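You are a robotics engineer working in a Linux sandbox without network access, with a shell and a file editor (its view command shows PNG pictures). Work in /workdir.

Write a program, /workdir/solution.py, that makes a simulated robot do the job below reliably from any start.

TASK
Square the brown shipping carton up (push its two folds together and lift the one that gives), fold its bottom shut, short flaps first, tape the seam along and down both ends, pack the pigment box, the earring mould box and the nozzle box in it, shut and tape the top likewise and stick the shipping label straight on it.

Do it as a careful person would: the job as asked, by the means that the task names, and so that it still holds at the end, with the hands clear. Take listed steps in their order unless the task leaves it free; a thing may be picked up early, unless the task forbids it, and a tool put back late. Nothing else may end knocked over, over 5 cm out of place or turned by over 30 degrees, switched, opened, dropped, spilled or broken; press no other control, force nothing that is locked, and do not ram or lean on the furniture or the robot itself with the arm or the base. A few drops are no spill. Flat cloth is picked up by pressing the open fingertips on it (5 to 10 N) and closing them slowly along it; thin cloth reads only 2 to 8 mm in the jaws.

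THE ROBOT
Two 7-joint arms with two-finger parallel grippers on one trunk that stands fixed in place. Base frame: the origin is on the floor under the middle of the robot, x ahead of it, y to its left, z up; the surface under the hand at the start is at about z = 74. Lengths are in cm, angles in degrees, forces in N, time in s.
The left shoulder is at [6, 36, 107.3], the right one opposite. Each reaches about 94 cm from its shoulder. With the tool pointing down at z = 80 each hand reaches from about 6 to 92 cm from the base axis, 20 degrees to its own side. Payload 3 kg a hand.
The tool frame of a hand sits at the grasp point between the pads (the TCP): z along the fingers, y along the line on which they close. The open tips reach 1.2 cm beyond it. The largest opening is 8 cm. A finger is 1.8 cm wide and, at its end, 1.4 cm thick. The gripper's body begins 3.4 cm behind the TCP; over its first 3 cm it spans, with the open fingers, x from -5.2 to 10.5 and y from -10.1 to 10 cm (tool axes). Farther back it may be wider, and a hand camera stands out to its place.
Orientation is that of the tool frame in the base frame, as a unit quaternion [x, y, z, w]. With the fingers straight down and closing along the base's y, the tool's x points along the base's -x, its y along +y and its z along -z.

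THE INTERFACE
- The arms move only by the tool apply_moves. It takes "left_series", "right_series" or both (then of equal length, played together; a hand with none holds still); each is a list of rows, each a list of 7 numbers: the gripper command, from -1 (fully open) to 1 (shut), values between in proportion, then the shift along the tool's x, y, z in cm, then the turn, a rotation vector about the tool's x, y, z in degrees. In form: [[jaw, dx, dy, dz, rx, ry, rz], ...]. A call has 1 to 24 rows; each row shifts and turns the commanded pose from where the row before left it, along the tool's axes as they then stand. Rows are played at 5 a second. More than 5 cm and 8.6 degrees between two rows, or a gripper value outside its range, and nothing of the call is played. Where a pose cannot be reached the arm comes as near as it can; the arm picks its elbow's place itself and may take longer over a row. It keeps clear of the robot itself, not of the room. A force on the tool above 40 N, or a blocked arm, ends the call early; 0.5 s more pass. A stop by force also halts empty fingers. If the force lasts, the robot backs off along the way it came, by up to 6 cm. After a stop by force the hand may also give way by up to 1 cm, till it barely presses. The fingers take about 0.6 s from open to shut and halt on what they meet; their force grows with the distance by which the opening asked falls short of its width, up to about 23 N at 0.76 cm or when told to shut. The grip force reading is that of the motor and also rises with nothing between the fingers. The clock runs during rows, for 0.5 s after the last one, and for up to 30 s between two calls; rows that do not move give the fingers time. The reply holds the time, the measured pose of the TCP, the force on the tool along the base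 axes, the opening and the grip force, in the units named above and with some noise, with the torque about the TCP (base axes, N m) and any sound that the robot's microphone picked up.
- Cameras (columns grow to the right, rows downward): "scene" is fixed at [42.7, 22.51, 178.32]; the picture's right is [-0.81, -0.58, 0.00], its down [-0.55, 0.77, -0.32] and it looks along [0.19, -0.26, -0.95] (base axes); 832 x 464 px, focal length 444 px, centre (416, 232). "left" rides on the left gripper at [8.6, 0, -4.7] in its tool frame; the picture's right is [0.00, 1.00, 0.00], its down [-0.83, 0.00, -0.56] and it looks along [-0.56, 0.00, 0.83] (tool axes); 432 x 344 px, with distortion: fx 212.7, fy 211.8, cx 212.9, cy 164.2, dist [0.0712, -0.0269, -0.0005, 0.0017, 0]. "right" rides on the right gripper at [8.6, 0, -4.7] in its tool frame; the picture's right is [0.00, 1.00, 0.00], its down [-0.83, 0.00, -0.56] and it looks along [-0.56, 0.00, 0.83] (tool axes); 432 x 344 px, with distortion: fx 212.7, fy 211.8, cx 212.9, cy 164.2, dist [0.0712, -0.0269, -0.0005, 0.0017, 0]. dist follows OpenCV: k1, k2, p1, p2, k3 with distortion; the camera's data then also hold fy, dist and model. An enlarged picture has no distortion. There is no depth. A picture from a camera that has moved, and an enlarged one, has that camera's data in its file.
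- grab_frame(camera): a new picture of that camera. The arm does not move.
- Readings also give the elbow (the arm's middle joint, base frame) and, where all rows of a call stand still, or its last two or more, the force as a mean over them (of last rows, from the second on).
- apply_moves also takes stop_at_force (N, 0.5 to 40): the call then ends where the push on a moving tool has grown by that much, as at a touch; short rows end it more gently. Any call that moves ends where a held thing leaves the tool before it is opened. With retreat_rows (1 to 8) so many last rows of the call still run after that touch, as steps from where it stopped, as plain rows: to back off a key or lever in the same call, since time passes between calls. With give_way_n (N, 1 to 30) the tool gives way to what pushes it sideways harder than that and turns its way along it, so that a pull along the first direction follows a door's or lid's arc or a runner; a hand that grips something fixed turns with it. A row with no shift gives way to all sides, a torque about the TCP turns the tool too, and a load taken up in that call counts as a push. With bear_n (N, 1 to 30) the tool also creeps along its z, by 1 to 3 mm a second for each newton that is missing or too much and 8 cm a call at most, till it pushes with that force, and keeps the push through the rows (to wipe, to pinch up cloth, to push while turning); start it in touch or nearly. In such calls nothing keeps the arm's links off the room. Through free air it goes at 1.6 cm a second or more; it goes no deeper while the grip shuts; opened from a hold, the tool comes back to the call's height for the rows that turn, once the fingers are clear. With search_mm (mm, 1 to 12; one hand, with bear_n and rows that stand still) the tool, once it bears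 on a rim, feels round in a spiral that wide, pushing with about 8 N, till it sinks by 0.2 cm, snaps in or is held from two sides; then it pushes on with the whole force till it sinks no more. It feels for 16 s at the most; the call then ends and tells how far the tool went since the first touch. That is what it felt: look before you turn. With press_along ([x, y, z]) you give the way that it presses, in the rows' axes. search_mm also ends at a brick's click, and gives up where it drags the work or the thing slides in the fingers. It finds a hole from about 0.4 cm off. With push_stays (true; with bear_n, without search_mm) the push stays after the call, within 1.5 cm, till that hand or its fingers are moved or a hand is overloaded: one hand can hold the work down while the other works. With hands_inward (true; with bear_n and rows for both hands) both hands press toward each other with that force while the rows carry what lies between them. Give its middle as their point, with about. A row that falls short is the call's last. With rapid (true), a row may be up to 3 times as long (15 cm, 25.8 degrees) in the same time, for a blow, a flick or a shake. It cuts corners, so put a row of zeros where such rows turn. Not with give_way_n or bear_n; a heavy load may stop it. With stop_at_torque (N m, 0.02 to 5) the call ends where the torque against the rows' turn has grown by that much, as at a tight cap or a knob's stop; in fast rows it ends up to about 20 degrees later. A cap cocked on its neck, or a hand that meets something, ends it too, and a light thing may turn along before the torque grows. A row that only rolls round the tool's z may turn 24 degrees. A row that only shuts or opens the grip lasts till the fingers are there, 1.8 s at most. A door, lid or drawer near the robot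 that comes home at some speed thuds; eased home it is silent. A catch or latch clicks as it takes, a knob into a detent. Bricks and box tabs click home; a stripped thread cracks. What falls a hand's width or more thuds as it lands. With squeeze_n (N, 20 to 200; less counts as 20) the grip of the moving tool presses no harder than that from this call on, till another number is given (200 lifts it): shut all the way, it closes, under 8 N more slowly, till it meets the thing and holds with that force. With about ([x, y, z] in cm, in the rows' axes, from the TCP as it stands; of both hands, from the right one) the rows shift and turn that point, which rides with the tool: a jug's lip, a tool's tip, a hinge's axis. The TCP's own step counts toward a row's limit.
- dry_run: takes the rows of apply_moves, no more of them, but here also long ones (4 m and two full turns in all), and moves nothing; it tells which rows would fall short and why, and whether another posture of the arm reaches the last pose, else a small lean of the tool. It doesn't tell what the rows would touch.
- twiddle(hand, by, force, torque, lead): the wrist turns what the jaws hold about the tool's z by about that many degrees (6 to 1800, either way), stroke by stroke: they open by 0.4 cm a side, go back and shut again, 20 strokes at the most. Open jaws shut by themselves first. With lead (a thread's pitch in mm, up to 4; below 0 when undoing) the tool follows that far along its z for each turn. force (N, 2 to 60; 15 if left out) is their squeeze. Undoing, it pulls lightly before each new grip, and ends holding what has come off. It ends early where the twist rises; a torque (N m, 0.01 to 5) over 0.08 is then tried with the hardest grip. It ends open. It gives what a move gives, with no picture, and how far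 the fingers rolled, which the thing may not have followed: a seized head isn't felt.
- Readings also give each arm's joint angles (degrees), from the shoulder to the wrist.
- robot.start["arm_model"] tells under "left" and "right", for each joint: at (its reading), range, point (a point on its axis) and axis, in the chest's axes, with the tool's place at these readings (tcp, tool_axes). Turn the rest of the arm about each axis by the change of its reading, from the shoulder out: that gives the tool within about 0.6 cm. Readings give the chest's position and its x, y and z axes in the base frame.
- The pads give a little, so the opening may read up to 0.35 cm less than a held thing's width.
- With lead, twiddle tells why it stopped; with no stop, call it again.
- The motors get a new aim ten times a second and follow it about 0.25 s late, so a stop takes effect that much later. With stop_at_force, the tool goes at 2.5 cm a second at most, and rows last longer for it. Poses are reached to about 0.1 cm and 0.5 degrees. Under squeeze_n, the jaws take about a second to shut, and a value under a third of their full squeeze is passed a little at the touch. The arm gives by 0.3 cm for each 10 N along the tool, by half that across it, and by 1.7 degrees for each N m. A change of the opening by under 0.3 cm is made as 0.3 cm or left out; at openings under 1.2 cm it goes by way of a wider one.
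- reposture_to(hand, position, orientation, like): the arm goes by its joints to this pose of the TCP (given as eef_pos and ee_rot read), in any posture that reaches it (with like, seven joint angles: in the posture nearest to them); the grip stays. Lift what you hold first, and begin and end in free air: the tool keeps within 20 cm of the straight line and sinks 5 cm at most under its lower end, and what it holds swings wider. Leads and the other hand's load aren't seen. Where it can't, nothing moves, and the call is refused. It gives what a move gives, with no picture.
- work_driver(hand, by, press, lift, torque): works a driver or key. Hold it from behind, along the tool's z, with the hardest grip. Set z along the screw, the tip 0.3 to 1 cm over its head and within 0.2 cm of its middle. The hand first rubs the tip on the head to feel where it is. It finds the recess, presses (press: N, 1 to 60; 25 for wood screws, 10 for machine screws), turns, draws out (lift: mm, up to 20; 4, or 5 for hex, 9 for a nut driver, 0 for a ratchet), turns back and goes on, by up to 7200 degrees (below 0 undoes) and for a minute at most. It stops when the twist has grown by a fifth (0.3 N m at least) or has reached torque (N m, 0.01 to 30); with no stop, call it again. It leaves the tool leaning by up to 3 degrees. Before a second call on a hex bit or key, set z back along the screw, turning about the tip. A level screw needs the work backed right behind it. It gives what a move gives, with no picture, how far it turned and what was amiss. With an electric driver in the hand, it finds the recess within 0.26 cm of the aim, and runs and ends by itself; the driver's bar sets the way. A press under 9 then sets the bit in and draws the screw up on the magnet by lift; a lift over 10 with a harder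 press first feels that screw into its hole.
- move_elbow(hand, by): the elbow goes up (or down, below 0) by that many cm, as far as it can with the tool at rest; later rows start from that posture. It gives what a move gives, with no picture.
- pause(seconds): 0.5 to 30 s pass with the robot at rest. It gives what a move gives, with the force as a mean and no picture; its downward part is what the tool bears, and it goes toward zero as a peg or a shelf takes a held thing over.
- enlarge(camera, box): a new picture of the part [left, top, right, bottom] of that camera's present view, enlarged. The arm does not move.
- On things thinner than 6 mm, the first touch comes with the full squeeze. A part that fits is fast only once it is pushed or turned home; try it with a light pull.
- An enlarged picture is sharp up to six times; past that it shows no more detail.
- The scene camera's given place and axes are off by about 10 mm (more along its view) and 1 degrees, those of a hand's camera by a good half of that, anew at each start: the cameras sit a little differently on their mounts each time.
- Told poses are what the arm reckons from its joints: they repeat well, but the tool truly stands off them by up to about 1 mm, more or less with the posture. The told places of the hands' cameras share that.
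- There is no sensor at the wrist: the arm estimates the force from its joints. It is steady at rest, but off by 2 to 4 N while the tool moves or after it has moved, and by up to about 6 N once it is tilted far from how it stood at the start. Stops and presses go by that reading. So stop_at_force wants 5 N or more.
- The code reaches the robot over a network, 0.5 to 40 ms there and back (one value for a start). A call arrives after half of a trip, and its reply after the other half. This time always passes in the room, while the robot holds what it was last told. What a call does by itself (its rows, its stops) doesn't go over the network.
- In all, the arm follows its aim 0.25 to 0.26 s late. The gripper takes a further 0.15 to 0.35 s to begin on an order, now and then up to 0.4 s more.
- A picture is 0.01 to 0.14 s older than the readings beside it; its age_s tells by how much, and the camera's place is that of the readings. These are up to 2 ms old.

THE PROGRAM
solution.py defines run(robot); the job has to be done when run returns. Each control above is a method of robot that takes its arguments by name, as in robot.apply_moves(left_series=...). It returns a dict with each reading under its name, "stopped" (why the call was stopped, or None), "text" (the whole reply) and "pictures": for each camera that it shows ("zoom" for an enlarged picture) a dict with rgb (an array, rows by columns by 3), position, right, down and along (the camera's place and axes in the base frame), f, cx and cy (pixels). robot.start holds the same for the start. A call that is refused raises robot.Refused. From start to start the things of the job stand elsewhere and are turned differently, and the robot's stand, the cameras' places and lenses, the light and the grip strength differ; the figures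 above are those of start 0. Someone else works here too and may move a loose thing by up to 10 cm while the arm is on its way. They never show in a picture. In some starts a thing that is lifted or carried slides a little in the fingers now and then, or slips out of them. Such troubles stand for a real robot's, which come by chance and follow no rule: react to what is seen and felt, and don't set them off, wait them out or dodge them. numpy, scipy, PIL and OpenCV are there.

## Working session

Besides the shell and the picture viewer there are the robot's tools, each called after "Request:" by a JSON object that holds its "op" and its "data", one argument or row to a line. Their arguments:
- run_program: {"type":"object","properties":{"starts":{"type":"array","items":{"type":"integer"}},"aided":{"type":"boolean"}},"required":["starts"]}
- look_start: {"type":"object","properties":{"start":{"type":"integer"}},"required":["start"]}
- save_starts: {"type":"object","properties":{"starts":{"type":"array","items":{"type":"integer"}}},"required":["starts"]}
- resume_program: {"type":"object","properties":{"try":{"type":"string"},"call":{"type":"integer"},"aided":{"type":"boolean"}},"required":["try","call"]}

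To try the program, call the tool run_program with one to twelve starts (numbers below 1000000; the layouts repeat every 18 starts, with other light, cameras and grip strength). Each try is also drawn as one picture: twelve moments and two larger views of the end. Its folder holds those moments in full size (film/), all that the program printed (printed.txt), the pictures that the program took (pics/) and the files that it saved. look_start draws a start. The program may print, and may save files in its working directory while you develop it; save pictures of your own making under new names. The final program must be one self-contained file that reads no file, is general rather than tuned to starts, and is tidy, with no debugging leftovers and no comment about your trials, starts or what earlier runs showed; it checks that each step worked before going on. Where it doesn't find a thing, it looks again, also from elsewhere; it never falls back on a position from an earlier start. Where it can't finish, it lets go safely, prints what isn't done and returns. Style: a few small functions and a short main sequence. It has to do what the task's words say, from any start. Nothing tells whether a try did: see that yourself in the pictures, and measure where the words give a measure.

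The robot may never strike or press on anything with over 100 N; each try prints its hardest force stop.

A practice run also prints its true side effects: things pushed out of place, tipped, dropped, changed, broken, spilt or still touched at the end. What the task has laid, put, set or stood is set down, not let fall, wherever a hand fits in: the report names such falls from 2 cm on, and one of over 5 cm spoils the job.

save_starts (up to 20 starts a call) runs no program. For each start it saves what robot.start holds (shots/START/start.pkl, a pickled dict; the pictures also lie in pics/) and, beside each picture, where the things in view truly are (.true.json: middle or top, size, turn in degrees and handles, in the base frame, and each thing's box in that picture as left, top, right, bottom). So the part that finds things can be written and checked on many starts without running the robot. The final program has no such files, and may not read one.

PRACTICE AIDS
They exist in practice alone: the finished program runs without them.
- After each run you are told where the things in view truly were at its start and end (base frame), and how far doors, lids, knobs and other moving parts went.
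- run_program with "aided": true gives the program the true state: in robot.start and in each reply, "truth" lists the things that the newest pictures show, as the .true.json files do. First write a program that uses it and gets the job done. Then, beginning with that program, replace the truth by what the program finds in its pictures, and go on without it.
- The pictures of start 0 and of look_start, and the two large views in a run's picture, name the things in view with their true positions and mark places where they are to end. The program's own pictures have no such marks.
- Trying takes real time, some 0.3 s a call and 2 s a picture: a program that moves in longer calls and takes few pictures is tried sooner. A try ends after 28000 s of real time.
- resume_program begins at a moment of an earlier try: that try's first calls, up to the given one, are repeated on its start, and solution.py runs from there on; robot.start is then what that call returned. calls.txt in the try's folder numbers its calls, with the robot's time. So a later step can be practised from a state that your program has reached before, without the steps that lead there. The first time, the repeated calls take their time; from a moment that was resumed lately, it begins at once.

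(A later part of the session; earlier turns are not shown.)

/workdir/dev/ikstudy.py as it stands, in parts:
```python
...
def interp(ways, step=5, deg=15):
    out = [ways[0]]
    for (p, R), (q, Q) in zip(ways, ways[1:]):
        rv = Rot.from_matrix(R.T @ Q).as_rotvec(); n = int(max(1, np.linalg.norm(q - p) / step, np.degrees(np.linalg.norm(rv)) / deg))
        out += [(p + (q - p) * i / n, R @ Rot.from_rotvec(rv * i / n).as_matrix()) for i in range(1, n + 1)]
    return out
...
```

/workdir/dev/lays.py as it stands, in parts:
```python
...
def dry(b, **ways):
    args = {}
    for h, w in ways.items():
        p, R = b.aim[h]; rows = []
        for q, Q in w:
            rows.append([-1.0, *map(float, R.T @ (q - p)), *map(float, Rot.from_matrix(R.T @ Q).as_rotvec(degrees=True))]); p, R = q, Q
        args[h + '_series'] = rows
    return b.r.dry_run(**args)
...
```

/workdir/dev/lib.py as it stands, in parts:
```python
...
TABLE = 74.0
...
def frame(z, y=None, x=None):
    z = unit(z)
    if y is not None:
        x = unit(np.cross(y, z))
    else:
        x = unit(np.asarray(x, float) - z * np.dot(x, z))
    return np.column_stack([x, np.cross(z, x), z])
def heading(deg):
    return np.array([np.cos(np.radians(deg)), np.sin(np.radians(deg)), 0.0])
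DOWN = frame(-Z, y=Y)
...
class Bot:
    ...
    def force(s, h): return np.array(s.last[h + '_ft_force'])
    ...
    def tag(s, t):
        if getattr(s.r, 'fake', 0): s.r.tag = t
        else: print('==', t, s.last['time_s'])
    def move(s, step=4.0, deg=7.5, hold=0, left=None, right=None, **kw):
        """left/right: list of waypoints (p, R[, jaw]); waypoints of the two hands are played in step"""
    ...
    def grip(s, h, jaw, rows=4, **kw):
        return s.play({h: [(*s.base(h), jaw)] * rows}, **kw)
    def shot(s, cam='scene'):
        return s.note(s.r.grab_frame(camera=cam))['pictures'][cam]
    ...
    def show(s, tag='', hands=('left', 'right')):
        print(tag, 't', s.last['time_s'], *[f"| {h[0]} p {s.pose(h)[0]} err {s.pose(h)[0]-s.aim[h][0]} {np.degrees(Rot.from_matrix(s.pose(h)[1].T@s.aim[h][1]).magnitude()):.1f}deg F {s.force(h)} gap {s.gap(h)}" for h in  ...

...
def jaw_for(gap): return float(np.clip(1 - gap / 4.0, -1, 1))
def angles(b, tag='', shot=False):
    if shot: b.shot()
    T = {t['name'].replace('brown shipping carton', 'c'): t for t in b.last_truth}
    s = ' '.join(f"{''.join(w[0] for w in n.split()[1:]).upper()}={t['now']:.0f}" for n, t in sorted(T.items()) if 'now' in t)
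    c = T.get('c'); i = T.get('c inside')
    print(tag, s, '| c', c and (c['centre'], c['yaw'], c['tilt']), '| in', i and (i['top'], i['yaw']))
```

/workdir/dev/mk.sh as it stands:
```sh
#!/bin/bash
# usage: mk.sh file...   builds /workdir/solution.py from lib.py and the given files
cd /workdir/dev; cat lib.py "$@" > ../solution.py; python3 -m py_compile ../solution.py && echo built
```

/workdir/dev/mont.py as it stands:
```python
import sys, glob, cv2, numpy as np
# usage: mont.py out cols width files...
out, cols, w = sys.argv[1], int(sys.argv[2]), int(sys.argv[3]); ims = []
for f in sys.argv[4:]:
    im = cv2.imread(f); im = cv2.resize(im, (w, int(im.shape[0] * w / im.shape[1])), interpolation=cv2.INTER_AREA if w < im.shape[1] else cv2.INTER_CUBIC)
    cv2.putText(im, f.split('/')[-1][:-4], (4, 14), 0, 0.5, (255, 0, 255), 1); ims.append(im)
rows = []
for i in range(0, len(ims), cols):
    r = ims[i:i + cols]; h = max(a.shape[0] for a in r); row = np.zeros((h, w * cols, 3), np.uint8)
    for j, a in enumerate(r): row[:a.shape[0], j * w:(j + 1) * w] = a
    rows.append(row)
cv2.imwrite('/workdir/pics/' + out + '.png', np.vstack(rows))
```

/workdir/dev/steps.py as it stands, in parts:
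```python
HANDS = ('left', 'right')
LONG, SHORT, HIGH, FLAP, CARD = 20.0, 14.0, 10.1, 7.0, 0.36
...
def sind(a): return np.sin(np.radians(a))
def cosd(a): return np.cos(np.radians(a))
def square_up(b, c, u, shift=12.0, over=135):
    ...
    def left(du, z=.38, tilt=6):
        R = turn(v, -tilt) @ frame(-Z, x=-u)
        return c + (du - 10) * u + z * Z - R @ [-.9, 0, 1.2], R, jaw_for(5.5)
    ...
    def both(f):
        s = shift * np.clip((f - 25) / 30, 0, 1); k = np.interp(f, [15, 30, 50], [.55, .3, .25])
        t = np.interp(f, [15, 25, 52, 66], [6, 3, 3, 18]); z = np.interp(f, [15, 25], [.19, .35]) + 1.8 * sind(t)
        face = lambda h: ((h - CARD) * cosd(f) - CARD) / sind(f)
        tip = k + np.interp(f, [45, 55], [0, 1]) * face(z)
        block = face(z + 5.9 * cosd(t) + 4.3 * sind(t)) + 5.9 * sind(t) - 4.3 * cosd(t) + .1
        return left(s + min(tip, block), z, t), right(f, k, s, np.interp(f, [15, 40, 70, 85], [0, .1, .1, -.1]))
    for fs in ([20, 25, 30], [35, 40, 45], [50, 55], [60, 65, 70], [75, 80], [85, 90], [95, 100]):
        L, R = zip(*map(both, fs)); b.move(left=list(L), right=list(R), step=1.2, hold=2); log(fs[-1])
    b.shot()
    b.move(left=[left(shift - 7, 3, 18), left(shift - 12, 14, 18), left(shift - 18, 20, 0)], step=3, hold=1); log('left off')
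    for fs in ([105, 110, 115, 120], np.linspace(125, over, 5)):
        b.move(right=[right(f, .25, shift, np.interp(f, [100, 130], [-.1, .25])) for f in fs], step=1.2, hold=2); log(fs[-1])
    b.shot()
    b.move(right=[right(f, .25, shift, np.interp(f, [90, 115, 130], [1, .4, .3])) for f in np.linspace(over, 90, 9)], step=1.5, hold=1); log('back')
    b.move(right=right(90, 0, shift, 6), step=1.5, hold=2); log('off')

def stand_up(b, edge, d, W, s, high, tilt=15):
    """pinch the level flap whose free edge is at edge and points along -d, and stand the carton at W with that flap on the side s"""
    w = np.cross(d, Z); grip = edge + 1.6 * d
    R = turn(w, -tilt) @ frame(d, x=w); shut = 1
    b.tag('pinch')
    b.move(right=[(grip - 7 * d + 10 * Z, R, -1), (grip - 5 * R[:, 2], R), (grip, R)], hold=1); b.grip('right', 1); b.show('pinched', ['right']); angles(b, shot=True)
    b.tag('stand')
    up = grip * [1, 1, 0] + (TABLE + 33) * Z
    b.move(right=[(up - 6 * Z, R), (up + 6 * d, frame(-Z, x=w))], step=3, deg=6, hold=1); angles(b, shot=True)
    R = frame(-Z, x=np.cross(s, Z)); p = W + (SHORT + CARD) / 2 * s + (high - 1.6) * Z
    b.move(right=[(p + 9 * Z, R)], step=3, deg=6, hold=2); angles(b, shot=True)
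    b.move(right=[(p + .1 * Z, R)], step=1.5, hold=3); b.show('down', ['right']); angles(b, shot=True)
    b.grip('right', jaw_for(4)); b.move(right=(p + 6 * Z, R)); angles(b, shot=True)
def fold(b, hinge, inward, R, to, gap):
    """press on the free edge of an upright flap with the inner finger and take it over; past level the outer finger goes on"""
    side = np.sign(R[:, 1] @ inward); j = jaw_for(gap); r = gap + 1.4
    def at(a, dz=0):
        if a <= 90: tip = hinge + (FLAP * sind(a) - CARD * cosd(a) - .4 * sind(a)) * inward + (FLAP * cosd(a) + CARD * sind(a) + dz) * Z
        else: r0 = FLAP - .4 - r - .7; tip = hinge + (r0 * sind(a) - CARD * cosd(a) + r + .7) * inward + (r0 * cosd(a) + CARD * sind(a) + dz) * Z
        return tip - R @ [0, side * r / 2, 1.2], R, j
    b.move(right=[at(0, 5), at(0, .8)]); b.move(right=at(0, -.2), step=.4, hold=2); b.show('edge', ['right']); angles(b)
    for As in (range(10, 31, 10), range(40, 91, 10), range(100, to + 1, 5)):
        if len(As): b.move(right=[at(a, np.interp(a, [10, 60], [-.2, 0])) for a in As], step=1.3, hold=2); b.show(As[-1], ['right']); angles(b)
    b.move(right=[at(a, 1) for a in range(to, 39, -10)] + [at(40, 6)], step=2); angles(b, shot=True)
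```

Request:
{"op": "run_program", "data": {
  "starts": [0],
  "aided": true
}}

```text
start 0: the program ran to its end; ended at 4 s after 181 calls; force stops 0; side effects: none; picture: runs/021_start0/film.png
truly, at the start (base frame, cm): brown shipping carton middle [59.3, -1.7, 74.2], turned -77.0 degrees; pigment box middle [82.2, -18.5, 75.7], turned 136.0 degrees; brown shipping carton inside top [55.0, -2.7, 81.3], turned -77.0 degrees; earring mould box middle [79.6, -34.5, 75.5], turned -104.0 degrees; nozzle box middle [77.2, 0.9, 75.4], turned -175.0 degrees; shipping label middle [67.2, 40.7, 81.5], turned -118.0 degrees; brown shipping carton back bottom flap middle [54.0, -17.3, 75.1], turned to 0.0 degrees (shut 90.0, open 0.0); brown shipping carton back wall middle [62.4, -15.4, 75.1], turned to 178.0 degrees (shut 90.0, open 0.0); brown shipping carton back top flap middle [70.8, -13.5, 75.1], turned to 0.0 degrees (shut 90.0, open 0.0); red tape gun middle [63.8, 21.2, 76.9], turned 4.0 degrees; brown shipping carton front bottom flap middle [50.9, -3.6, 74.2], turned to 0.0 degrees (shut 90.0, open 0.0); brown shipping carton left bottom flap middle [50.6, -0.6, 74.8], turned to 0.0 degrees (shut 90.0, open 0.0); brown shipping carton left wall middle [58.7, 1.2, 74.8], turned to 2.0 degrees (shut 90.0, open 0.0); brown shipping carton left top flap middle [66.7, 3.0, 74.8], turned to 0.0 degrees (shut 90.0, open 0.0); brown shipping carton front top flap middle [67.8, 0.2, 74.2], turned to 0.0 degrees (shut 90.0, open 0.0); label feeder middle [70.3, 39.0, 77.7], turned -118.0 degrees
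truly, at the end (base frame, cm): brown shipping carton middle [59.3, -1.7, 74.2], turned -77.0 degrees; pigment box middle [82.2, -18.5, 75.7], turned 136.0 degrees; brown shipping carton inside top [55.0, -2.7, 81.3], turned -77.0 degrees; earring mould box middle [79.6, -34.5, 75.5], turned -104.0 degrees; nozzle box middle [77.2, 0.9, 75.4], turned -175.0 degrees; shipping label middle [67.2, 40.7, 81.5], turned -118.0 degrees; red tape gun middle [63.8, 21.2, 76.9], turned 4.0 degrees; brown shipping carton left bottom flap middle [50.6, -0.6, 74.8], turned to 0.0 degrees (shut 90.0, open 0.0); brown shipping carton left wall middle [58.7, 1.2, 74.8], turned to 2.0 degrees (shut 90.0, open 0.0); brown shipping carton left top flap middle [66.7, 3.0, 74.8], turned to 0.0 degrees (shut 90.0, open 0.0); brown shipping carton front bottom flap middle [50.9, -3.6, 74.2], turned to 0.0 degrees (shut 90.0, open 0.0); label feeder middle [70.3, 39.0, 77.7], turned -118.0 degrees; brown shipping carton front top flap middle [67.8, 0.2, 74.2], turned to 0.0 degrees (shut 90.0, open 0.0)
truly, parts that move: brown shipping carton back bottom flap turns from 90 (shut) to 0 (open) degrees: 0 at the start, 0 to 0 on the way, 0 at the end; brown shipping carton back wall turns from 90 (shut) to 0 (open) degrees: 178 at the start, 178 to 178 on the way, 178 at the end; brown shipping carton back top flap turns from 90 (shut) to 0 (open) degrees: 0 at the start, 0 to 0 on the way, 0 at the end; brown shipping carton front bottom flap turns from 90 (shut) to 0 (open) degrees: 0 at the start, 0 to 0 on the way, 0 at the end; brown shipping carton left bottom flap turns from 90 (shut) to 0 (open) degrees: 0 at the start, 0 to 0 on the way, 0 at the end; brown shipping carton left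 wall turns from 90 (shut) to 0 (open) degrees: 2 at the start, 2 to 2 on the way, 2 at the end; brown shipping carton left top flap turns from 90 (shut) to 0 (open) degrees: 0 at the start, 0 to 0 on the way, 0 at the end; brown shipping carton front top flap turns from 90 (shut) to 0 (open) degrees: 0 at the start, 0 to 0 on the way, 0 at the end
7: left hand would fall short: ro
tape(40, 11) 17 0: left hand would fall short: row 6 (row 6: the arm would meet the robot's body; short by 6.9 cm and 0.0 degrees || 1: left hand would fall short: row 5, 6, 7, 8 (row 5: the arm would meet the robot's body; short by 16.8 cm and 2 || 2: left hand would fall short: ro || 3: left hand would fall short: ro || 4: left hand would fall short: ro || 5: left hand would fall short: ro || 6: left hand would fall short: ro || 7: left hand would fall short: ro || 8: left hand would fall short: ro || 9: left hand would fall short: ro || 10: left hand would fall short: ro || 11: left hand would fall short: ro || 12: left hand would fall short: ro || 13: left hand would fall short: ro || 15: left hand would fall short: ro || 16: left hand would fall short: ro || 17: left hand would fall short: ro
tape(25, 11) 18 0: left hand would fall short: row 6, 7, 9, 10 (row 6: the arm would meet the robot's body; short by 8.0 cm and 0 || 1: left hand would fall short: row 5, 6, 7, 8 (row 5: the arm would meet the other arm; short by 13.3 cm and 18.0 || 2: left hand would fall short: ro || 3: left hand would fall short: ro || 4: left hand would fall short: ro || 5: left hand would fall short: ro || 6: left hand would fall short: ro || 7: left hand would fall short: ro || 8: left hand would fall short: ro || 9: left hand would fall short: ro || 10: left hand would fall short: ro || 11: left hand would fall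 short: ro || 12: left hand would fall short: ro || 13: left hand would fall short: ro || 14: left hand would fall short: ro || 15: left hand would fall short: ro || 16: left hand would fall short: ro || 17: left hand would fall short: ro
tape(55, 11) 17 1: left hand would fall short: row 5, 6, 7, 8, 9, 10, 11 (row 5: the arm would meet the other arm; short by 20.4  || 2: left hand would fall short: row 5, 6, 7 (row 5: the arm would meet the other arm; short by 3.8 cm and 5.0 degr || 3: left hand would fall short: ro || 4: left hand would fall short: ro || 5: left hand would fall short: ro || 6: left hand would fall short: ro || 7: left hand would fall short: ro || 8: left hand would fall short: ro || 9: left hand would fall short: ro || 10: left hand would fall short: ro || 11: left hand would fall short: ro || 12: left hand would fall short: ro || 13: left hand would fall short: ro || 14: left hand would fall short: ro || 15: left hand would fall short: ro || 16: left hand would fall short: ro || 17: left hand would fall short: ro
```

```bash
cd /workdir; cut -c1-620 runs/021_start0/printed.txt | sed 's/hand would fall short//g'
```

```text
stand(45, 35, -80) 6 0: left : row 2, 3 (row 2: joint 5 at its end (1 is at the shoulder); short by 1.6 cm and 5. || 4: left : row 2, 3, 6, 7 (row 2: joint 5 at its end (1 is at the shoulder); short by 1.1 cm  || 8: left : ro || 12: left : ro || 15: right : r || 17: left : ro
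stand(45, 45, -90) 1 17: left : row 2 (row 2: joint 5, 7 at its end (1 is at the shoulder); short by 1.9 cm and 5.
stand(52, 45, -80) 2 1: left : row 6, 7 (row 6: joint 6, 7 at its end (1 is at the shoulder); short by 0.3 cm and || 17: left : row 2 (row 2: joint 5 at its end (1 is at the shoulder); short by 0.5 cm and 1.0 d
over(45, 20, 110, -50) 1 6: right : row 6, 7 (row 6: the arm is stretched; short by 0.2 cm and 6.0 degrees; no clear 
over(45, 35, 125, -50) 4 3: right : row 6, 7 (row 6: the arm is stretched; short by 0.2 cm and 9.0 degrees; no clear  || 5: right : row 7 (row 7: the arm is stretched; short by 3.7 cm and 0.0 degrees; no clear pos || 6: right : r || 14: right : r
over(45, 125, 35, -50) 4 1: left : row 7 (row 7: the arm would meet the robot's body; short by 11.0 cm and 2.0 degree || 3: right : row 2, 3, 4 (row 2: the arm is stretched; short by 3.3 cm and 10.0 degrees; anoth || 6: right : r || 14: right : r
tape(40, 17.5) 14 1: left : row 5, 6, 7, 8 (row 5: the arm would meet the robot's body; short by 12.4 cm and 1 || 2: left : row 5, 6, 7 (row 5: the arm would meet the robot's body; short by 1.0 cm and 1.0 d || 3: left : ro || 6: left : ro || 7: left : ro || 8: left : ro || 9: left : ro || 10: left : ro || 11: left : ro || 12: left : ro || 13: left : ro || 14: left :
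tape(40, 11) 17 0: left : row 6 (row 6: the arm would meet the robot's body; short by 6.9 cm and 0.0 degrees || 1: left : row 5, 6, 7, 8 (row 5: the arm would meet the robot's body; short by 16.8 cm and 2 || 2: left : ro || 3: left : ro || 4: left : ro || 5: left : ro || 6: left : ro || 7: left : ro || 8: left : ro || 9: left : ro || 10: left : ro || 11: left : ro |
tape(25, 11) 18 0: left : row 6, 7, 9, 10 (row 6: the arm would meet the robot's body; short by 8.0 cm and 0 || 1: left : row 5, 6, 7, 8 (row 5: the arm would meet the other arm; short by 13.3 cm and 18.0 || 2: left : ro || 3: left : ro || 4: left : ro || 5: left : ro || 6: left : ro || 7: left : ro || 8: left : ro || 9: left : ro || 10: left : ro || 11: left : ro |
tape(55, 11) 17 1: left : row 5, 6, 7, 8, 9, 10, 11 (row 5: the arm would meet the other arm; short by 20.4  || 2: left : row 5, 6, 7 (row 5: the arm would meet the other arm; short by 3.8 cm and 5.0 degr || 3: left : ro || 4: left : ro || 5: left : ro || 6: left : ro || 7: left : ro || 8: left : ro || 9: left : ro || 10: left : ro || 11: left : ro || 12: left : ro 
```

View /workdir/runs/020_start0/film.png

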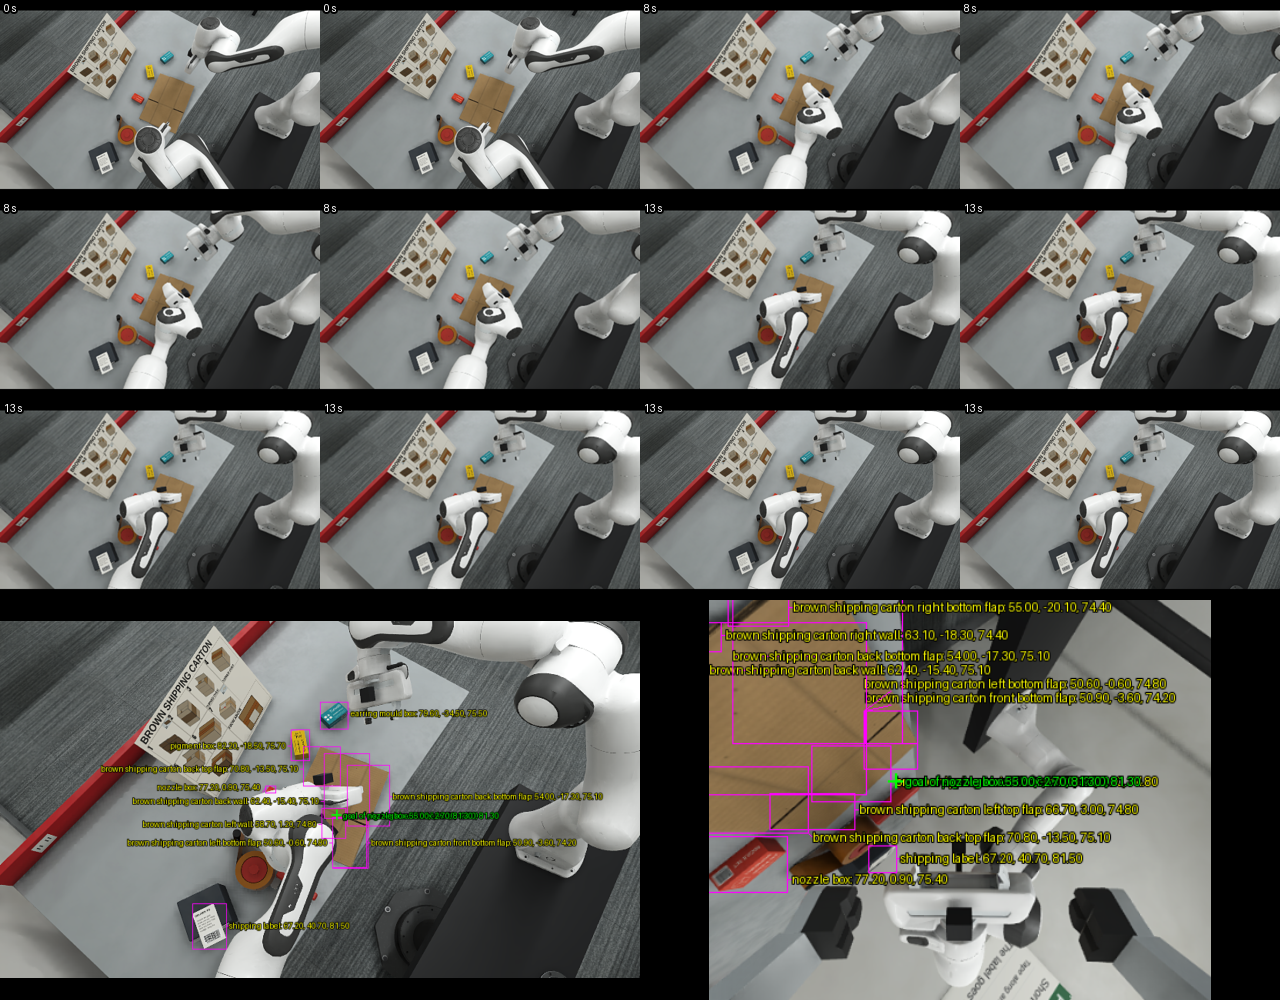

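```bash
cd /workdir/dev
python3 - <<'EOF'
s=open('steps.py').read()
a=s.index("def stand_up("); e=s.index("def fold(")
s=s[:a]+'''def clamp_poses(mid, n, half, d, lean=45, gap=5.5):
    """both hands' fingertips on the two walls at mid -+ half n; the hands point d degrees below the level direction Z x n"""
    out = {}
    for h, sg in (('left', 1), ('right', -1)):
        R = frame(cosd(lean) * sg * n + sind(lean) * (cosd(d) * np.cross(Z, n) - sind(d) * Z), x=-sg * n)
        out[h] = (mid - sg * half * n - R @ [-.9, 0, 1.2], R, jaw_for(gap))
    return out
def both_hands(ways): return {h: [w[h] for w in ways] for h in HANDS}
def tip_over(b, m0, n0, m1, n1, half, d0, d1, air):
    b.tag('clamp')
    b.move(**both_hands([clamp_poses(m0 + 14 * Z, n0, half + 5, 70), clamp_poses(m0, n0, half + 2, d0)]))
    k = half - .45
    b.move(**both_hands([clamp_poses(m0, n0, k, d0)]), step=.6, hold=2); b.show('clamped'); angles(b, shot=True)
    b.tag('flip')
    a0, a1 = (np.degrees(np.arctan2(n[1], n[0])) for n in (n0, n1))
    up0, up1 = m0 * [1, 1, 0] + air * Z, m1 * [1, 1, 0] + air * Z
    ways = [clamp_poses(up0, n0, k, d0)] + [clamp_poses(up0 + (up1 - up0) * f, heading(a0 + (a1 - a0) * f), k, d0 + (d1 - d0) * f) for f in np.linspace(0, 1, 19)[1:]]
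    b.move(**both_hands(ways), step=2, hold=2); b.show('flipped'); angles(b, shot=True)
    b.move(**both_hands([clamp_poses(m1, n1, k, d1)]), step=1.2, hold=2); b.show('down'); angles(b)
    b.move(**both_hands([clamp_poses(m1, n1, half + .5, d1)]), step=.4)
    b.move(**both_hands([clamp_poses(m1, n1, half + 3, d1), clamp_poses(m1 + 18 * Z, n1, half + 10, 90, 70)])); angles(b, shot=True)
def swing(b, W0, s0, W1, s1, high):
    """pinch the upright long flap on the side s0 and bring the carton round"""
    b.tag('swing')
    a0, a1 = (np.degrees(np.arctan2(n[1], n[0])) for n in (s0, s1))
    def at(f, dz=0, jaw=1):
        s = heading(a0 + (a1 - a0) * f); return W0 + (W1 - W0) * f + (SHORT + CARD) / 2 * s + (high - 1.6 + dz) * Z, frame(-Z, y=s), jaw
    b.move(right=[at(0, 7, 0), at(0, 0, 0)]); b.grip('right', 1); b.show('pinched', ['right']); angles(b)
    b.move(right=[at(f, .3) for f in np.linspace(0, 1, 12)] + [at(1)], step=1.5, hold=2); angles(b)
    b.grip('right', 0); b.move(right=at(1, 6, 0)); angles(b, shot=True)
'''+s[e:]
s=s.replace("t = np.interp(f, [15, 25, 52, 66], [6, 3, 3, 18])","t = np.interp(f, [15, 25, 52, 62], [6, 3, 3, 13])").replace("left(shift - 7, 3, 18), left(shift - 12, 14, 18), left(shift - 18, 20, 0)","left(shift - 6, 5, 13), left(shift - 9, 16, 13)")
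open('steps.py','w').write(s)
EOF
cat > e8.py <<'EOF'
def run(robot):
    b = Bot(robot); T = b.truth
    if 'carton' not in T:
        b.move(right=(b.aim['right'][0] + [0,-12,5], None)); b.shot()
    c = np.array(T['carton']['centre']); c[2] = TABLE; u = heading(T['carton']['yaw']); v = np.cross(Z, u)
    square_up(b, c, u)
    W = c + 9 * u; t = heading(50); s = np.cross(t, Z)
    tip_over(b, c + 12.7 * u + 9 * Z, u, W + 1.64 * X + 12.05 * Z, -Y, 10.36, 45, 135, TABLE + 17)
    b.tag('park'); b.move(left=([40, 32, 110], DOWN))
    swing(b, W, X, W, s, 24.1)
    b.tag('short')
    rim = W + 17.1 * Z
    fold(b, rim + 10 * t, -t, frame(-Z, x=-s), 130, 1.5)
EOF
./mk.sh steps.py e8.py; python3 fake.py 0
```

```text
built
square         err - | margin 36 | cl 5@0 | tr 21@0 | fl 8@0 [ 11.  18.  18. 124.   8.  30. -56.] [ 14.  16.  -0. 115.   0.  49.   1.]
clamp          err 0:12.3 | margin 0:l6=-32 | cl 14@0 | tr 22@0 | fl 7@0 [  6.  53.  32. 124.   0. -32. -84.] [ -39.   40.   42.  121.   76.   33. -200.]
flip           err 0:10.4 | margin 0:l6=-32 | cl 20@0 | tr 23@0 | fl 9@0 [-28.  16.  51. 111.   8.  51. -74.] [ -31.    6.   31.  116.   19.   60. -101.]
park           err - | margin 26 | cl 39@0 | tr 11@0 | fl 26@0 [-39. -50.  38. 148.  29.  77. -20.] 
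swing          err 0:3.3 | margin 0:r7=-208 | cl 34@0 | tr 32@0 | fl 26@0  [ -42.   59.   87.   96.  -60.   84. -178.]
short          err 0:28.2 | margin 0:r7=-208 | cl 27@0 | tr 35@0 | fl 24@0  [ -24.   81.  104.   84.  -82.  104. -208.]
rows 306
```

Request:
{"op": "run_program", "data": {
  "starts": [0],
  "aided": true
}}

```text
start 0: the program ran to its end; ended at 83 s after 42 calls; force stops 0; side effects: none; picture: runs/022_start0/film.png
truly, at the start (base frame, cm): brown shipping carton middle [59.3, -1.7, 74.2], turned -77.0 degrees; pigment box middle [82.2, -18.5, 75.7], turned 136.0 degrees; brown shipping carton inside top [55.0, -2.7, 81.3], turned -77.0 degrees; earring mould box middle [79.6, -34.5, 75.5], turned -104.0 degrees; nozzle box middle [77.2, 0.9, 75.4], turned -175.0 degrees; shipping label middle [67.2, 40.7, 81.5], turned -118.0 degrees; brown shipping carton back bottom flap middle [54.0, -17.3, 75.1], turned to 0.0 degrees (shut 90.0, open 0.0); brown shipping carton back wall middle [62.4, -15.4, 75.1], turned to 178.0 degrees (shut 90.0, open 0.0); brown shipping carton back top flap middle [70.8, -13.5, 75.1], turned to 0.0 degrees (shut 90.0, open 0.0); red tape gun middle [63.8, 21.2, 76.9], turned 4.0 degrees; brown shipping carton front bottom flap middle [50.9, -3.6, 74.2], turned to 0.0 degrees (shut 90.0, open 0.0); brown shipping carton left bottom flap middle [50.6, -0.6, 74.8], turned to 0.0 degrees (shut 90.0, open 0.0); brown shipping carton left wall middle [58.7, 1.2, 74.8], turned to 2.0 degrees (shut 90.0, open 0.0); brown shipping carton left top flap middle [66.7, 3.0, 74.8], turned to 0.0 degrees (shut 90.0, open 0.0); brown shipping carton front top flap middle [67.8, 0.2, 74.2], turned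 to 0.0 degrees (shut 90.0, open 0.0); label feeder middle [70.3, 39.0, 77.7], turned -118.0 degrees
truly, at the end (base frame, cm): brown shipping carton middle [56.4, -1.3, 74.2], turned -72.0 degrees; pigment box middle [82.2, -18.5, 75.7], turned 136.0 degrees; brown shipping carton inside top [52.2, -2.7, 81.3], turned -72.0 degrees; earring mould box middle [79.6, -34.5, 75.5], turned -104.0 degrees; nozzle box middle [77.2, 0.9, 75.4], turned -175.0 degrees; shipping label middle [67.2, 40.7, 81.5], turned -118.0 degrees; brown shipping carton back wall middle [59.1, -9.3, 85.7], turned to 127.2 degrees (shut 90.0, open 0.0); brown shipping carton back top flap middle [67.3, -6.6, 85.7], turned to 0.0 degrees (shut 90.0, open 0.0); brown shipping carton back bottom flap middle [50.9, -12.1, 85.7], turned to 0.1 degrees (shut 90.0, open 0.0); brown shipping carton left top flap middle [62.4, 6.9, 80.0], turned to 0.6 degrees (shut 90.0, open 0.0); brown shipping carton left wall middle [54.5, 4.3, 80.1], turned to 52.8 degrees (shut 90.0, open 0.0); brown shipping carton left bottom flap middle [46.7, 1.7, 80.1], turned to 0.0 degrees (shut 90.0, open 0.0); brown shipping carton front top flap middle [64.6, 1.4, 74.2], turned to 0.9 degrees (shut 90.0, open 0.0); brown shipping carton front bottom flap middle [48.2, -4.0, 74.3], turned to 1.2 degrees (shut 90.0, open 0.0); red tape gun middle [63.8, 21.2, 76.9], turned 4.0 degrees
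truly, parts that move: brown shipping carton back bottom flap turns from 90 (shut) to 0 (open) degrees: 0 at the start, 0 to 0.1 on the way, 0.1 at the end; brown shipping carton back wall turns from 90 (shut) to 0 (open) degrees: 178 at the start, 45 to 178 on the way, 127.2 at the end; brown shipping carton back top flap turns from 90 (shut) to 0 (open) degrees: 0 at the start, 0 to 0 on the way, 0 at the end; brown shipping carton front bottom flap turns from 90 (shut) to 0 (open) degrees: 0 at the start, 0 to 1.2 on the way, 1.2 at the end; brown shipping carton left bottom flap turns from 90 (shut) to 0 (open) degrees: 0 at the start, 0 to 0 on the way, 0 at the end; brown shipping carton left wall turns from 90 (shut) to 0 (open) degrees: 2 at the start, 2 to 135 on the way, 52.8 at the end; brown shipping carton left top flap turns from 90 (shut) to 0 (open) degrees: 0 at the start, 0 to 0.6 on the way, 0.6 at the end; brown shipping carton front top flap turns from 90 (shut) to 0 (open) degrees: 0 at the start, 0 to 0.9 on the way, 0.9 at the end
) | in ([56.6, -13.4, 83.7], -71.0)
flipped t 46.5 | l p [63.19  0.97 91.14] err [ 0.08  0.04 -0.01] 0.2deg F [2.  0.7 0.5] gap 5.51 | r p [ 63.11 -21.82  91.4 ] err [-0.    0.04  0.25] 0.2deg F [ 0.2 -0.4  5.2] gap 5.44
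 BBF=0 BTF=0 BW=114 FBF=1 FTF=1 LBF=0 LTF=0 LW=66 | c ([58.4, -7.3, 74.2], -71.0, 0) | in ([54.2, -8.7, 81.3], -71.0)
down t 49.2 | l p [63.2   1.   86.19] err [ 0.09  0.07 -0.01] 0.2deg F [ 1.2  1.9 -0.3] gap 5.51 | r p [ 63.07 -21.81  86.29] err [-0.04  0.05  0.09] 0.2deg F [1.  0.3 4.3] gap 5.47
 BBF=0 BTF=0 BW=146 FBF=1 FTF=1 LBF=0 LTF=0 LW=34 | c ([56.4, -1.3, 74.2], -72.0, 0) | in ([52.2, -2.7, 81.4], -72.0)
 BBF=0 BTF=0 BW=127 FBF=1 FTF=1 LBF=0 LTF=1 LW=53 | c ([56.4, -1.3, 74.2], -72.0, 0) | in ([52.2, -2.7, 81.3], -72.0)
  >> right hand out of reach, approached as far as the arm can: row 24 (row 24: joint 7 at its end (1 is at the shoulder); short by 0.6 cm and 4.0 degrees)
pinched t 64.2 | r p [ 68.26 -10.98  96.56] err [-0.24 -0.51  0.06] 3.9deg F [ 1.5 -0.8 -0.1] gap 0.0
 BBF=0 BTF=0 BW=127 FBF=1 FTF=1 LBF=0 LTF=1 LW=53 | c ([56.4, -1.3, 74.2], -72.0, 0) | in ([52.2, -2.7, 81.3], -72.0)
 BBF=0 BTF=0 BW=127 FBF=1 FTF=1 LBF=0 LTF=1 LW=53 | c ([56.4, -1.3, 74.2], -72.0, 0) | in ([52.2, -2.7, 81.3], -72.0)
 BBF=0 BTF=0 BW=127 FBF=1 FTF=1 LBF=0 LTF=1 LW=53 | c ([56.4, -1.3, 74.2], -72.0, 0) | in ([52.2, -2.7, 81.3], -72.0)
  >> right hand out of reach, approached as far as the arm can: row 6 (row 6: joint 7 at its end (1 is at the shoulder); short by 0.6 cm and 4.0 degrees)
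edge t 74.0 | r p [ 67.8   -9.33 102.33] err [-1.12 -7.91  3.23] 52.9deg F [0.4 2.5 1.1] gap 1.49
 BBF=0 BTF=0 BW=127 FBF=1 FTF=1 LBF=0 LTF=1 LW=53 | c ([56.4, -1.3, 74.2], -72.0, 0) | in ([52.2, -2.7, 81.3], -72.0)
30 t 75.5 | r p [ 64.41  -9.24 101.75] err [-2.35 -5.25  3.33] 52.9deg F [ 1.  -0.9  0. ] gap 1.49
 BBF=0 BTF=0 BW=127 FBF=1 FTF=1 LBF=0 LTF=1 LW=53 | c ([56.4, -1.3, 74.2], -72.0, 0) | in ([52.2, -2.7, 81.3], -72.0)
90 t 77.6 | r p [60.77 -8.99 95.95] err [-3.67 -2.24  3.29] 52.9deg F [0.7 2.  0.1] gap 1.49
 BBF=0 BTF=0 BW=127 FBF=1 FTF=1 LBF=0 LTF=1 LW=53 | c ([56.4, -1.3, 74.2], -72.0, 0) | in ([52.2, -2.7, 81.3], -72.0)
130 t 79.9 | r p [61.19 -9.   93.97] err [-3.55 -2.61  3.32] 52.9deg F [-0.4  0.1  0.3] gap 1.49
 BBF=0 BTF=0 BW=127 FBF=1 FTF=1 LBF=0 LTF=1 LW=53 | c ([56.4, -1.3, 74.2], -72.0, 0) | in ([52.2, -2.7, 81.3], -72.0)
 BBF=0 BTF=0 BW=127 FBF=1 FTF=1 LBF=0 LTF=1 LW=53 | c ([56.4, -1.3, 74.2], -72.0, 0) | in ([52.2, -2.7, 81.3], -72.0)
```

```bash
cd /workdir; head -24 runs/022_start0/printed.txt | cut -c1-220; head -30 runs/022_start0/calls.txt | cut -c1-100; python3 dev/mont.py m 2 832 $(ls runs/022_start0/pics/*scene.png | sed -n 4,7p)
```

```text
clamped t 41.1 | l p [59.49 -2.98 83.15] err [0.04 0.03 0.  ] 0.3deg F [ 0.5  1.8 -1.3] gap 5.51 | r p [ 64.55 -25.1   83.22] err [-0.02  0.11  0.07] 0.2deg F [ 1.1 -1.   3.7] gap 5.47
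 BBF=0 BTF=0 BW=111 FBF=0 FTF=0 LBF=0 LTF=0 LW=69 RBF=-0 RTF=-0 | c ([61.4, -13.7, 76.8], -71.0, 15) | in ([56.6, -13.4, 83.7], -71.0)
flipped t 46.5 | l p [63.19  0.97 91.14] err [ 0.08  0.04 -0.01] 0.2deg F [2.  0.7 0.5] gap 5.51 | r p [ 63.11 -21.82  91.4 ] err [-0.    0.04  0.25] 0.2deg F [ 0.2 -0.4  5.2] gap 5.44
 BBF=0 BTF=0 BW=114 FBF=1 FTF=1 LBF=0 LTF=0 LW=66 | c ([58.4, -7.3, 74.2], -71.0, 0) | in ([54.2, -8.7, 81.3], -71.0)
down t 49.2 | l p [63.2   1.   86.19] err [ 0.09  0.07 -0.01] 0.2deg F [ 1.2  1.9 -0.3] gap 5.51 | r p [ 63.07 -21.81  86.29] err [-0.04  0.05  0.09] 0.2deg F [1.  0.3 4.3] gap 5.47
 BBF=0 BTF=0 BW=146 FBF=1 FTF=1 LBF=0 LTF=0 LW=34 | c ([56.4, -1.3, 74.2], -72.0, 0) | in ([52.2, -2.7, 81.4], -72.0)
 BBF=0 BTF=0 BW=127 FBF=1 FTF=1 LBF=0 LTF=1 LW=53 | c ([56.4, -1.3, 74.2], -72.0, 0) | in ([52.2, -2.7, 81.3], -72.0)
  >> right hand out of reach, approached as far as the arm can: row 24 (row 24: joint 7 at its end (1 is at the shoulder); short by 0.6 cm and 4.0 degrees)
pinched t 64.2 | r p [ 68.26 -10.98  96.56] err [-0.24 -0.51  0.06] 3.9deg F [ 1.5 -0.8 -0.1] gap 0.0
 BBF=0 BTF=0 BW=127 FBF=1 FTF=1 LBF=0 LTF=1 LW=53 | c ([56.4, -1.3, 74.2], -72.0, 0) | in ([52.2, -2.7, 81.3], -72.0)
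 BBF=0 BTF=0 BW=127 FBF=1 FTF=1 LBF=0 LTF=1 LW=53 | c ([56.4, -1.3, 74.2], -72.0, 0) | in ([52.2, -2.7, 81.3], -72.0)
 BBF=0 BTF=0 BW=127 FBF=1 FTF=1 LBF=0 LTF=1 LW=53 | c ([56.4, -1.3, 74.2], -72.0, 0) | in ([52.2, -2.7, 81.3], -72.0)
  >> right hand out of reach, approached as far as the arm can: row 6 (row 6: joint 7 at its end (1 is at the shoulder); short by 0.6 cm and 4.0 degrees)
edge t 74.0 | r p [ 67.8   -9.33 102.33] err [-1.12 -7.91  3.23] 52.9deg F [0.4 2.5 1.1] gap 1.49
 BBF=0 BTF=0 BW=127 FBF=1 FTF=1 LBF=0 LTF=1 LW=53 | c ([56.4, -1.3, 74.2], -72.0, 0) | in ([52.2, -2.7, 81.3], -72.0)
30 t 75.5 | r p [ 64.41  -9.24 101.75] err [-2.35 -5.25  3.33] 52.9deg F [ 1.  -0.9  0. ] gap 1.49
 BBF=0 BTF=0 BW=127 FBF=1 FTF=1 LBF=0 LTF=1 LW=53 | c ([56.4, -1.3, 74.2], -72.0, 0) | in ([52.2, -2.7, 81.3], -72.0)
90 t 77.6 | r p [60.77 -8.99 95.95] err [-3.67 -2.24  3.29] 52.9deg F [0.7 2.  0.1] gap 1.49
 BBF=0 BTF=0 BW=127 FBF=1 FTF=1 LBF=0 LTF=1 LW=53 | c ([56.4, -1.3, 74.2], -72.0, 0) | in ([52.2, -2.7, 81.3], -72.0)
130 t 79.9 | r p [61.19 -9.   93.97] err [-3.55 -2.61  3.32] 52.9deg F [-0.4  0.1  0.3] gap 1.49
 BBF=0 BTF=0 BW=127 FBF=1 FTF=1 LBF=0 LTF=1 LW=53 | c ([56.4, -1.3, 74.2], -72.0, 0) | in ([52.2, -2.7, 81.3], -72.0)
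 BBF=0 BTF=0 BW=127 FBF=1 FTF=1 LBF=0 LTF=1 LW=53 | c ([56.4, -1.3, 74.2], -72.0, 0) | in ([52.2, -2.7, 81.3], -72.0)
1 3.5 s apply_moves
2 5.8 s apply_moves
3 5.8 s grab_frame
4 8.6 s apply_moves
5 10.5 s apply_moves
6 12.6 s apply_moves
7 14.3 s apply_moves
8 16.4 s apply_moves
9 18.2 s apply_moves
10 19.9 s apply_moves
11 21.6 s apply_moves
12 21.6 s grab_frame
13 23.5 s apply_moves
14 25.9 s apply_moves
15 27.8 s apply_moves
16 27.8 s grab_frame
17 30.3 s apply_moves
18 32.0 s apply_moves
19 39.2 s apply_moves
20 41.1 s apply_moves
21 41.1 s grab_frame
22 46.5 s apply_moves
23 46.5 s grab_frame
24 49.2 s apply_moves
25 50.3 s apply_moves
26 52.6 s apply_moves
27 52.6 s grab_frame
28 55.7 s apply_moves
29 61.4 s apply_moves
30 62.3 s apply_moves
```

View /workdir/pics/m.png

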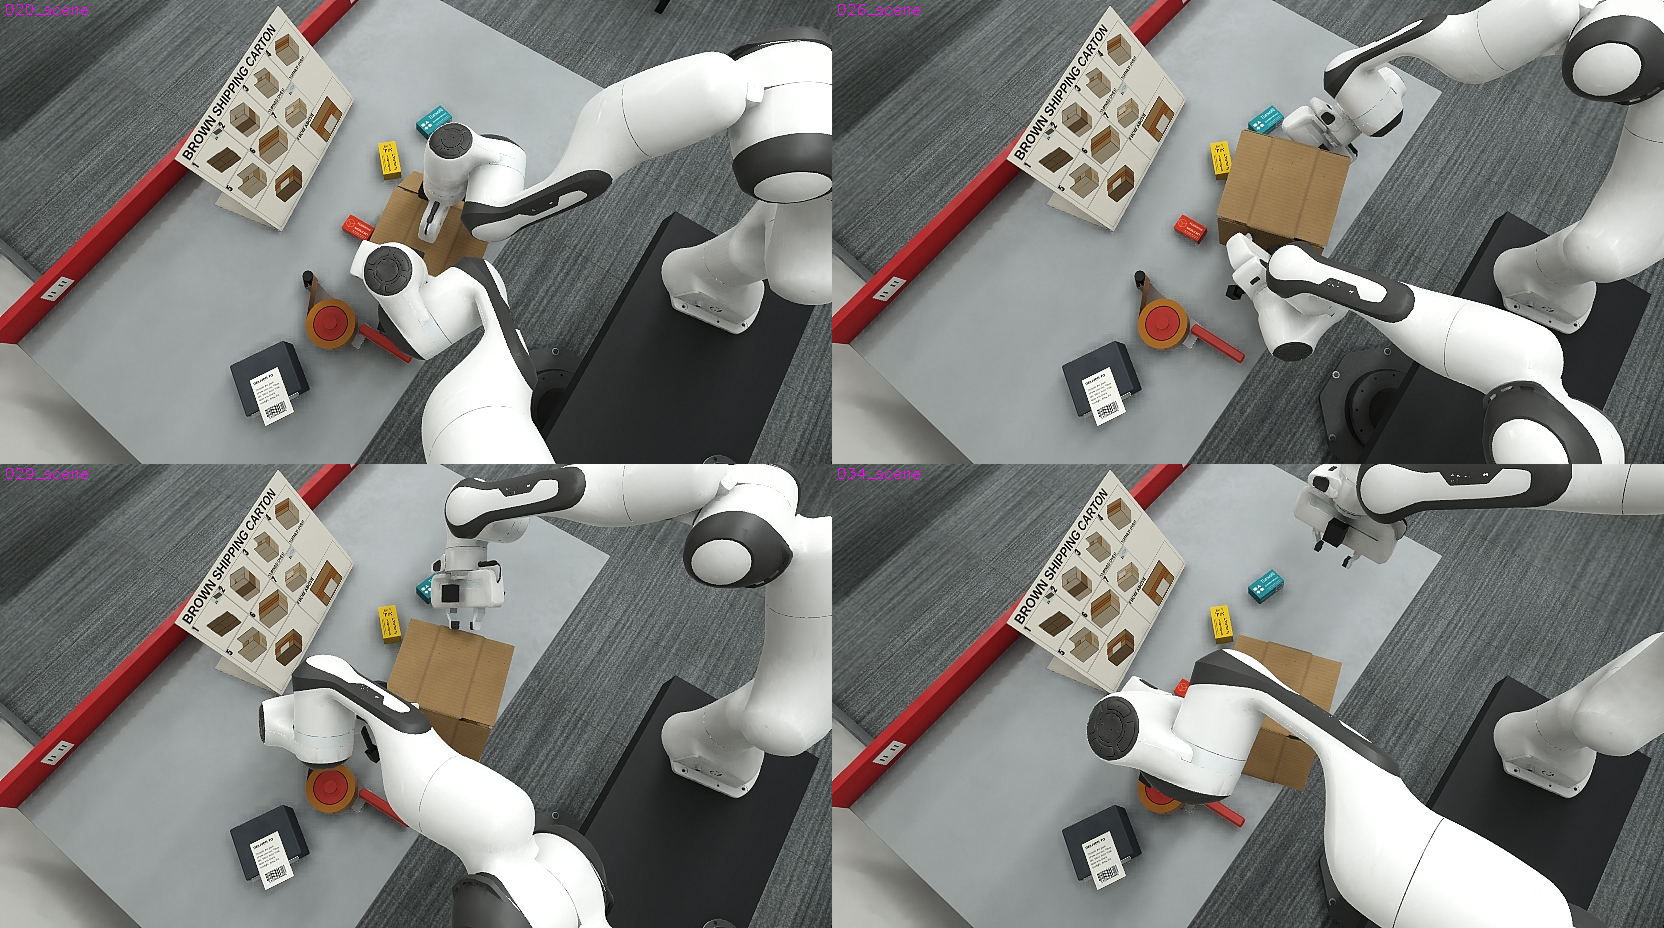

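```bash
cd /workdir/dev; cat > e10.py <<'EOF'
def run(robot):
    b = Bot(robot); T = b.truth; b.jaw = dict(left=jaw_for(5.5), right=jaw_for(3))
    c = np.array([59.3, -1.7, 74]); u = heading(-77); v = np.cross(Z, u); angles(b, shot=True)
    m0 = c + 12.7 * u + 9 * Z; half = 10.36
    def log(tag): print(tag, 'FL %.1f %.1f FR %.1f %.1f' % (b.force('left')@u, b.force('left')[2], b.force('right')@u, b.force('right')[2]), end=' '); angles(b)
    b.move(**both_hands([clamp_poses(m0 + 14 * Z, u, half + 5, 70)])); log('above')
    b.move(**both_hands([clamp_poses(m0, u, half + 5, 45)])); log('beside'); b.shot()
    for k in (2, 1, .5, .2, 0, -.2, -.45):
        b.move(**both_hands([clamp_poses(m0, u, half + k, 45)]), step=.6, hold=2); log(k)
    b.shot()
EOF
./mk.sh steps.py e10.py
```

```text
built
```

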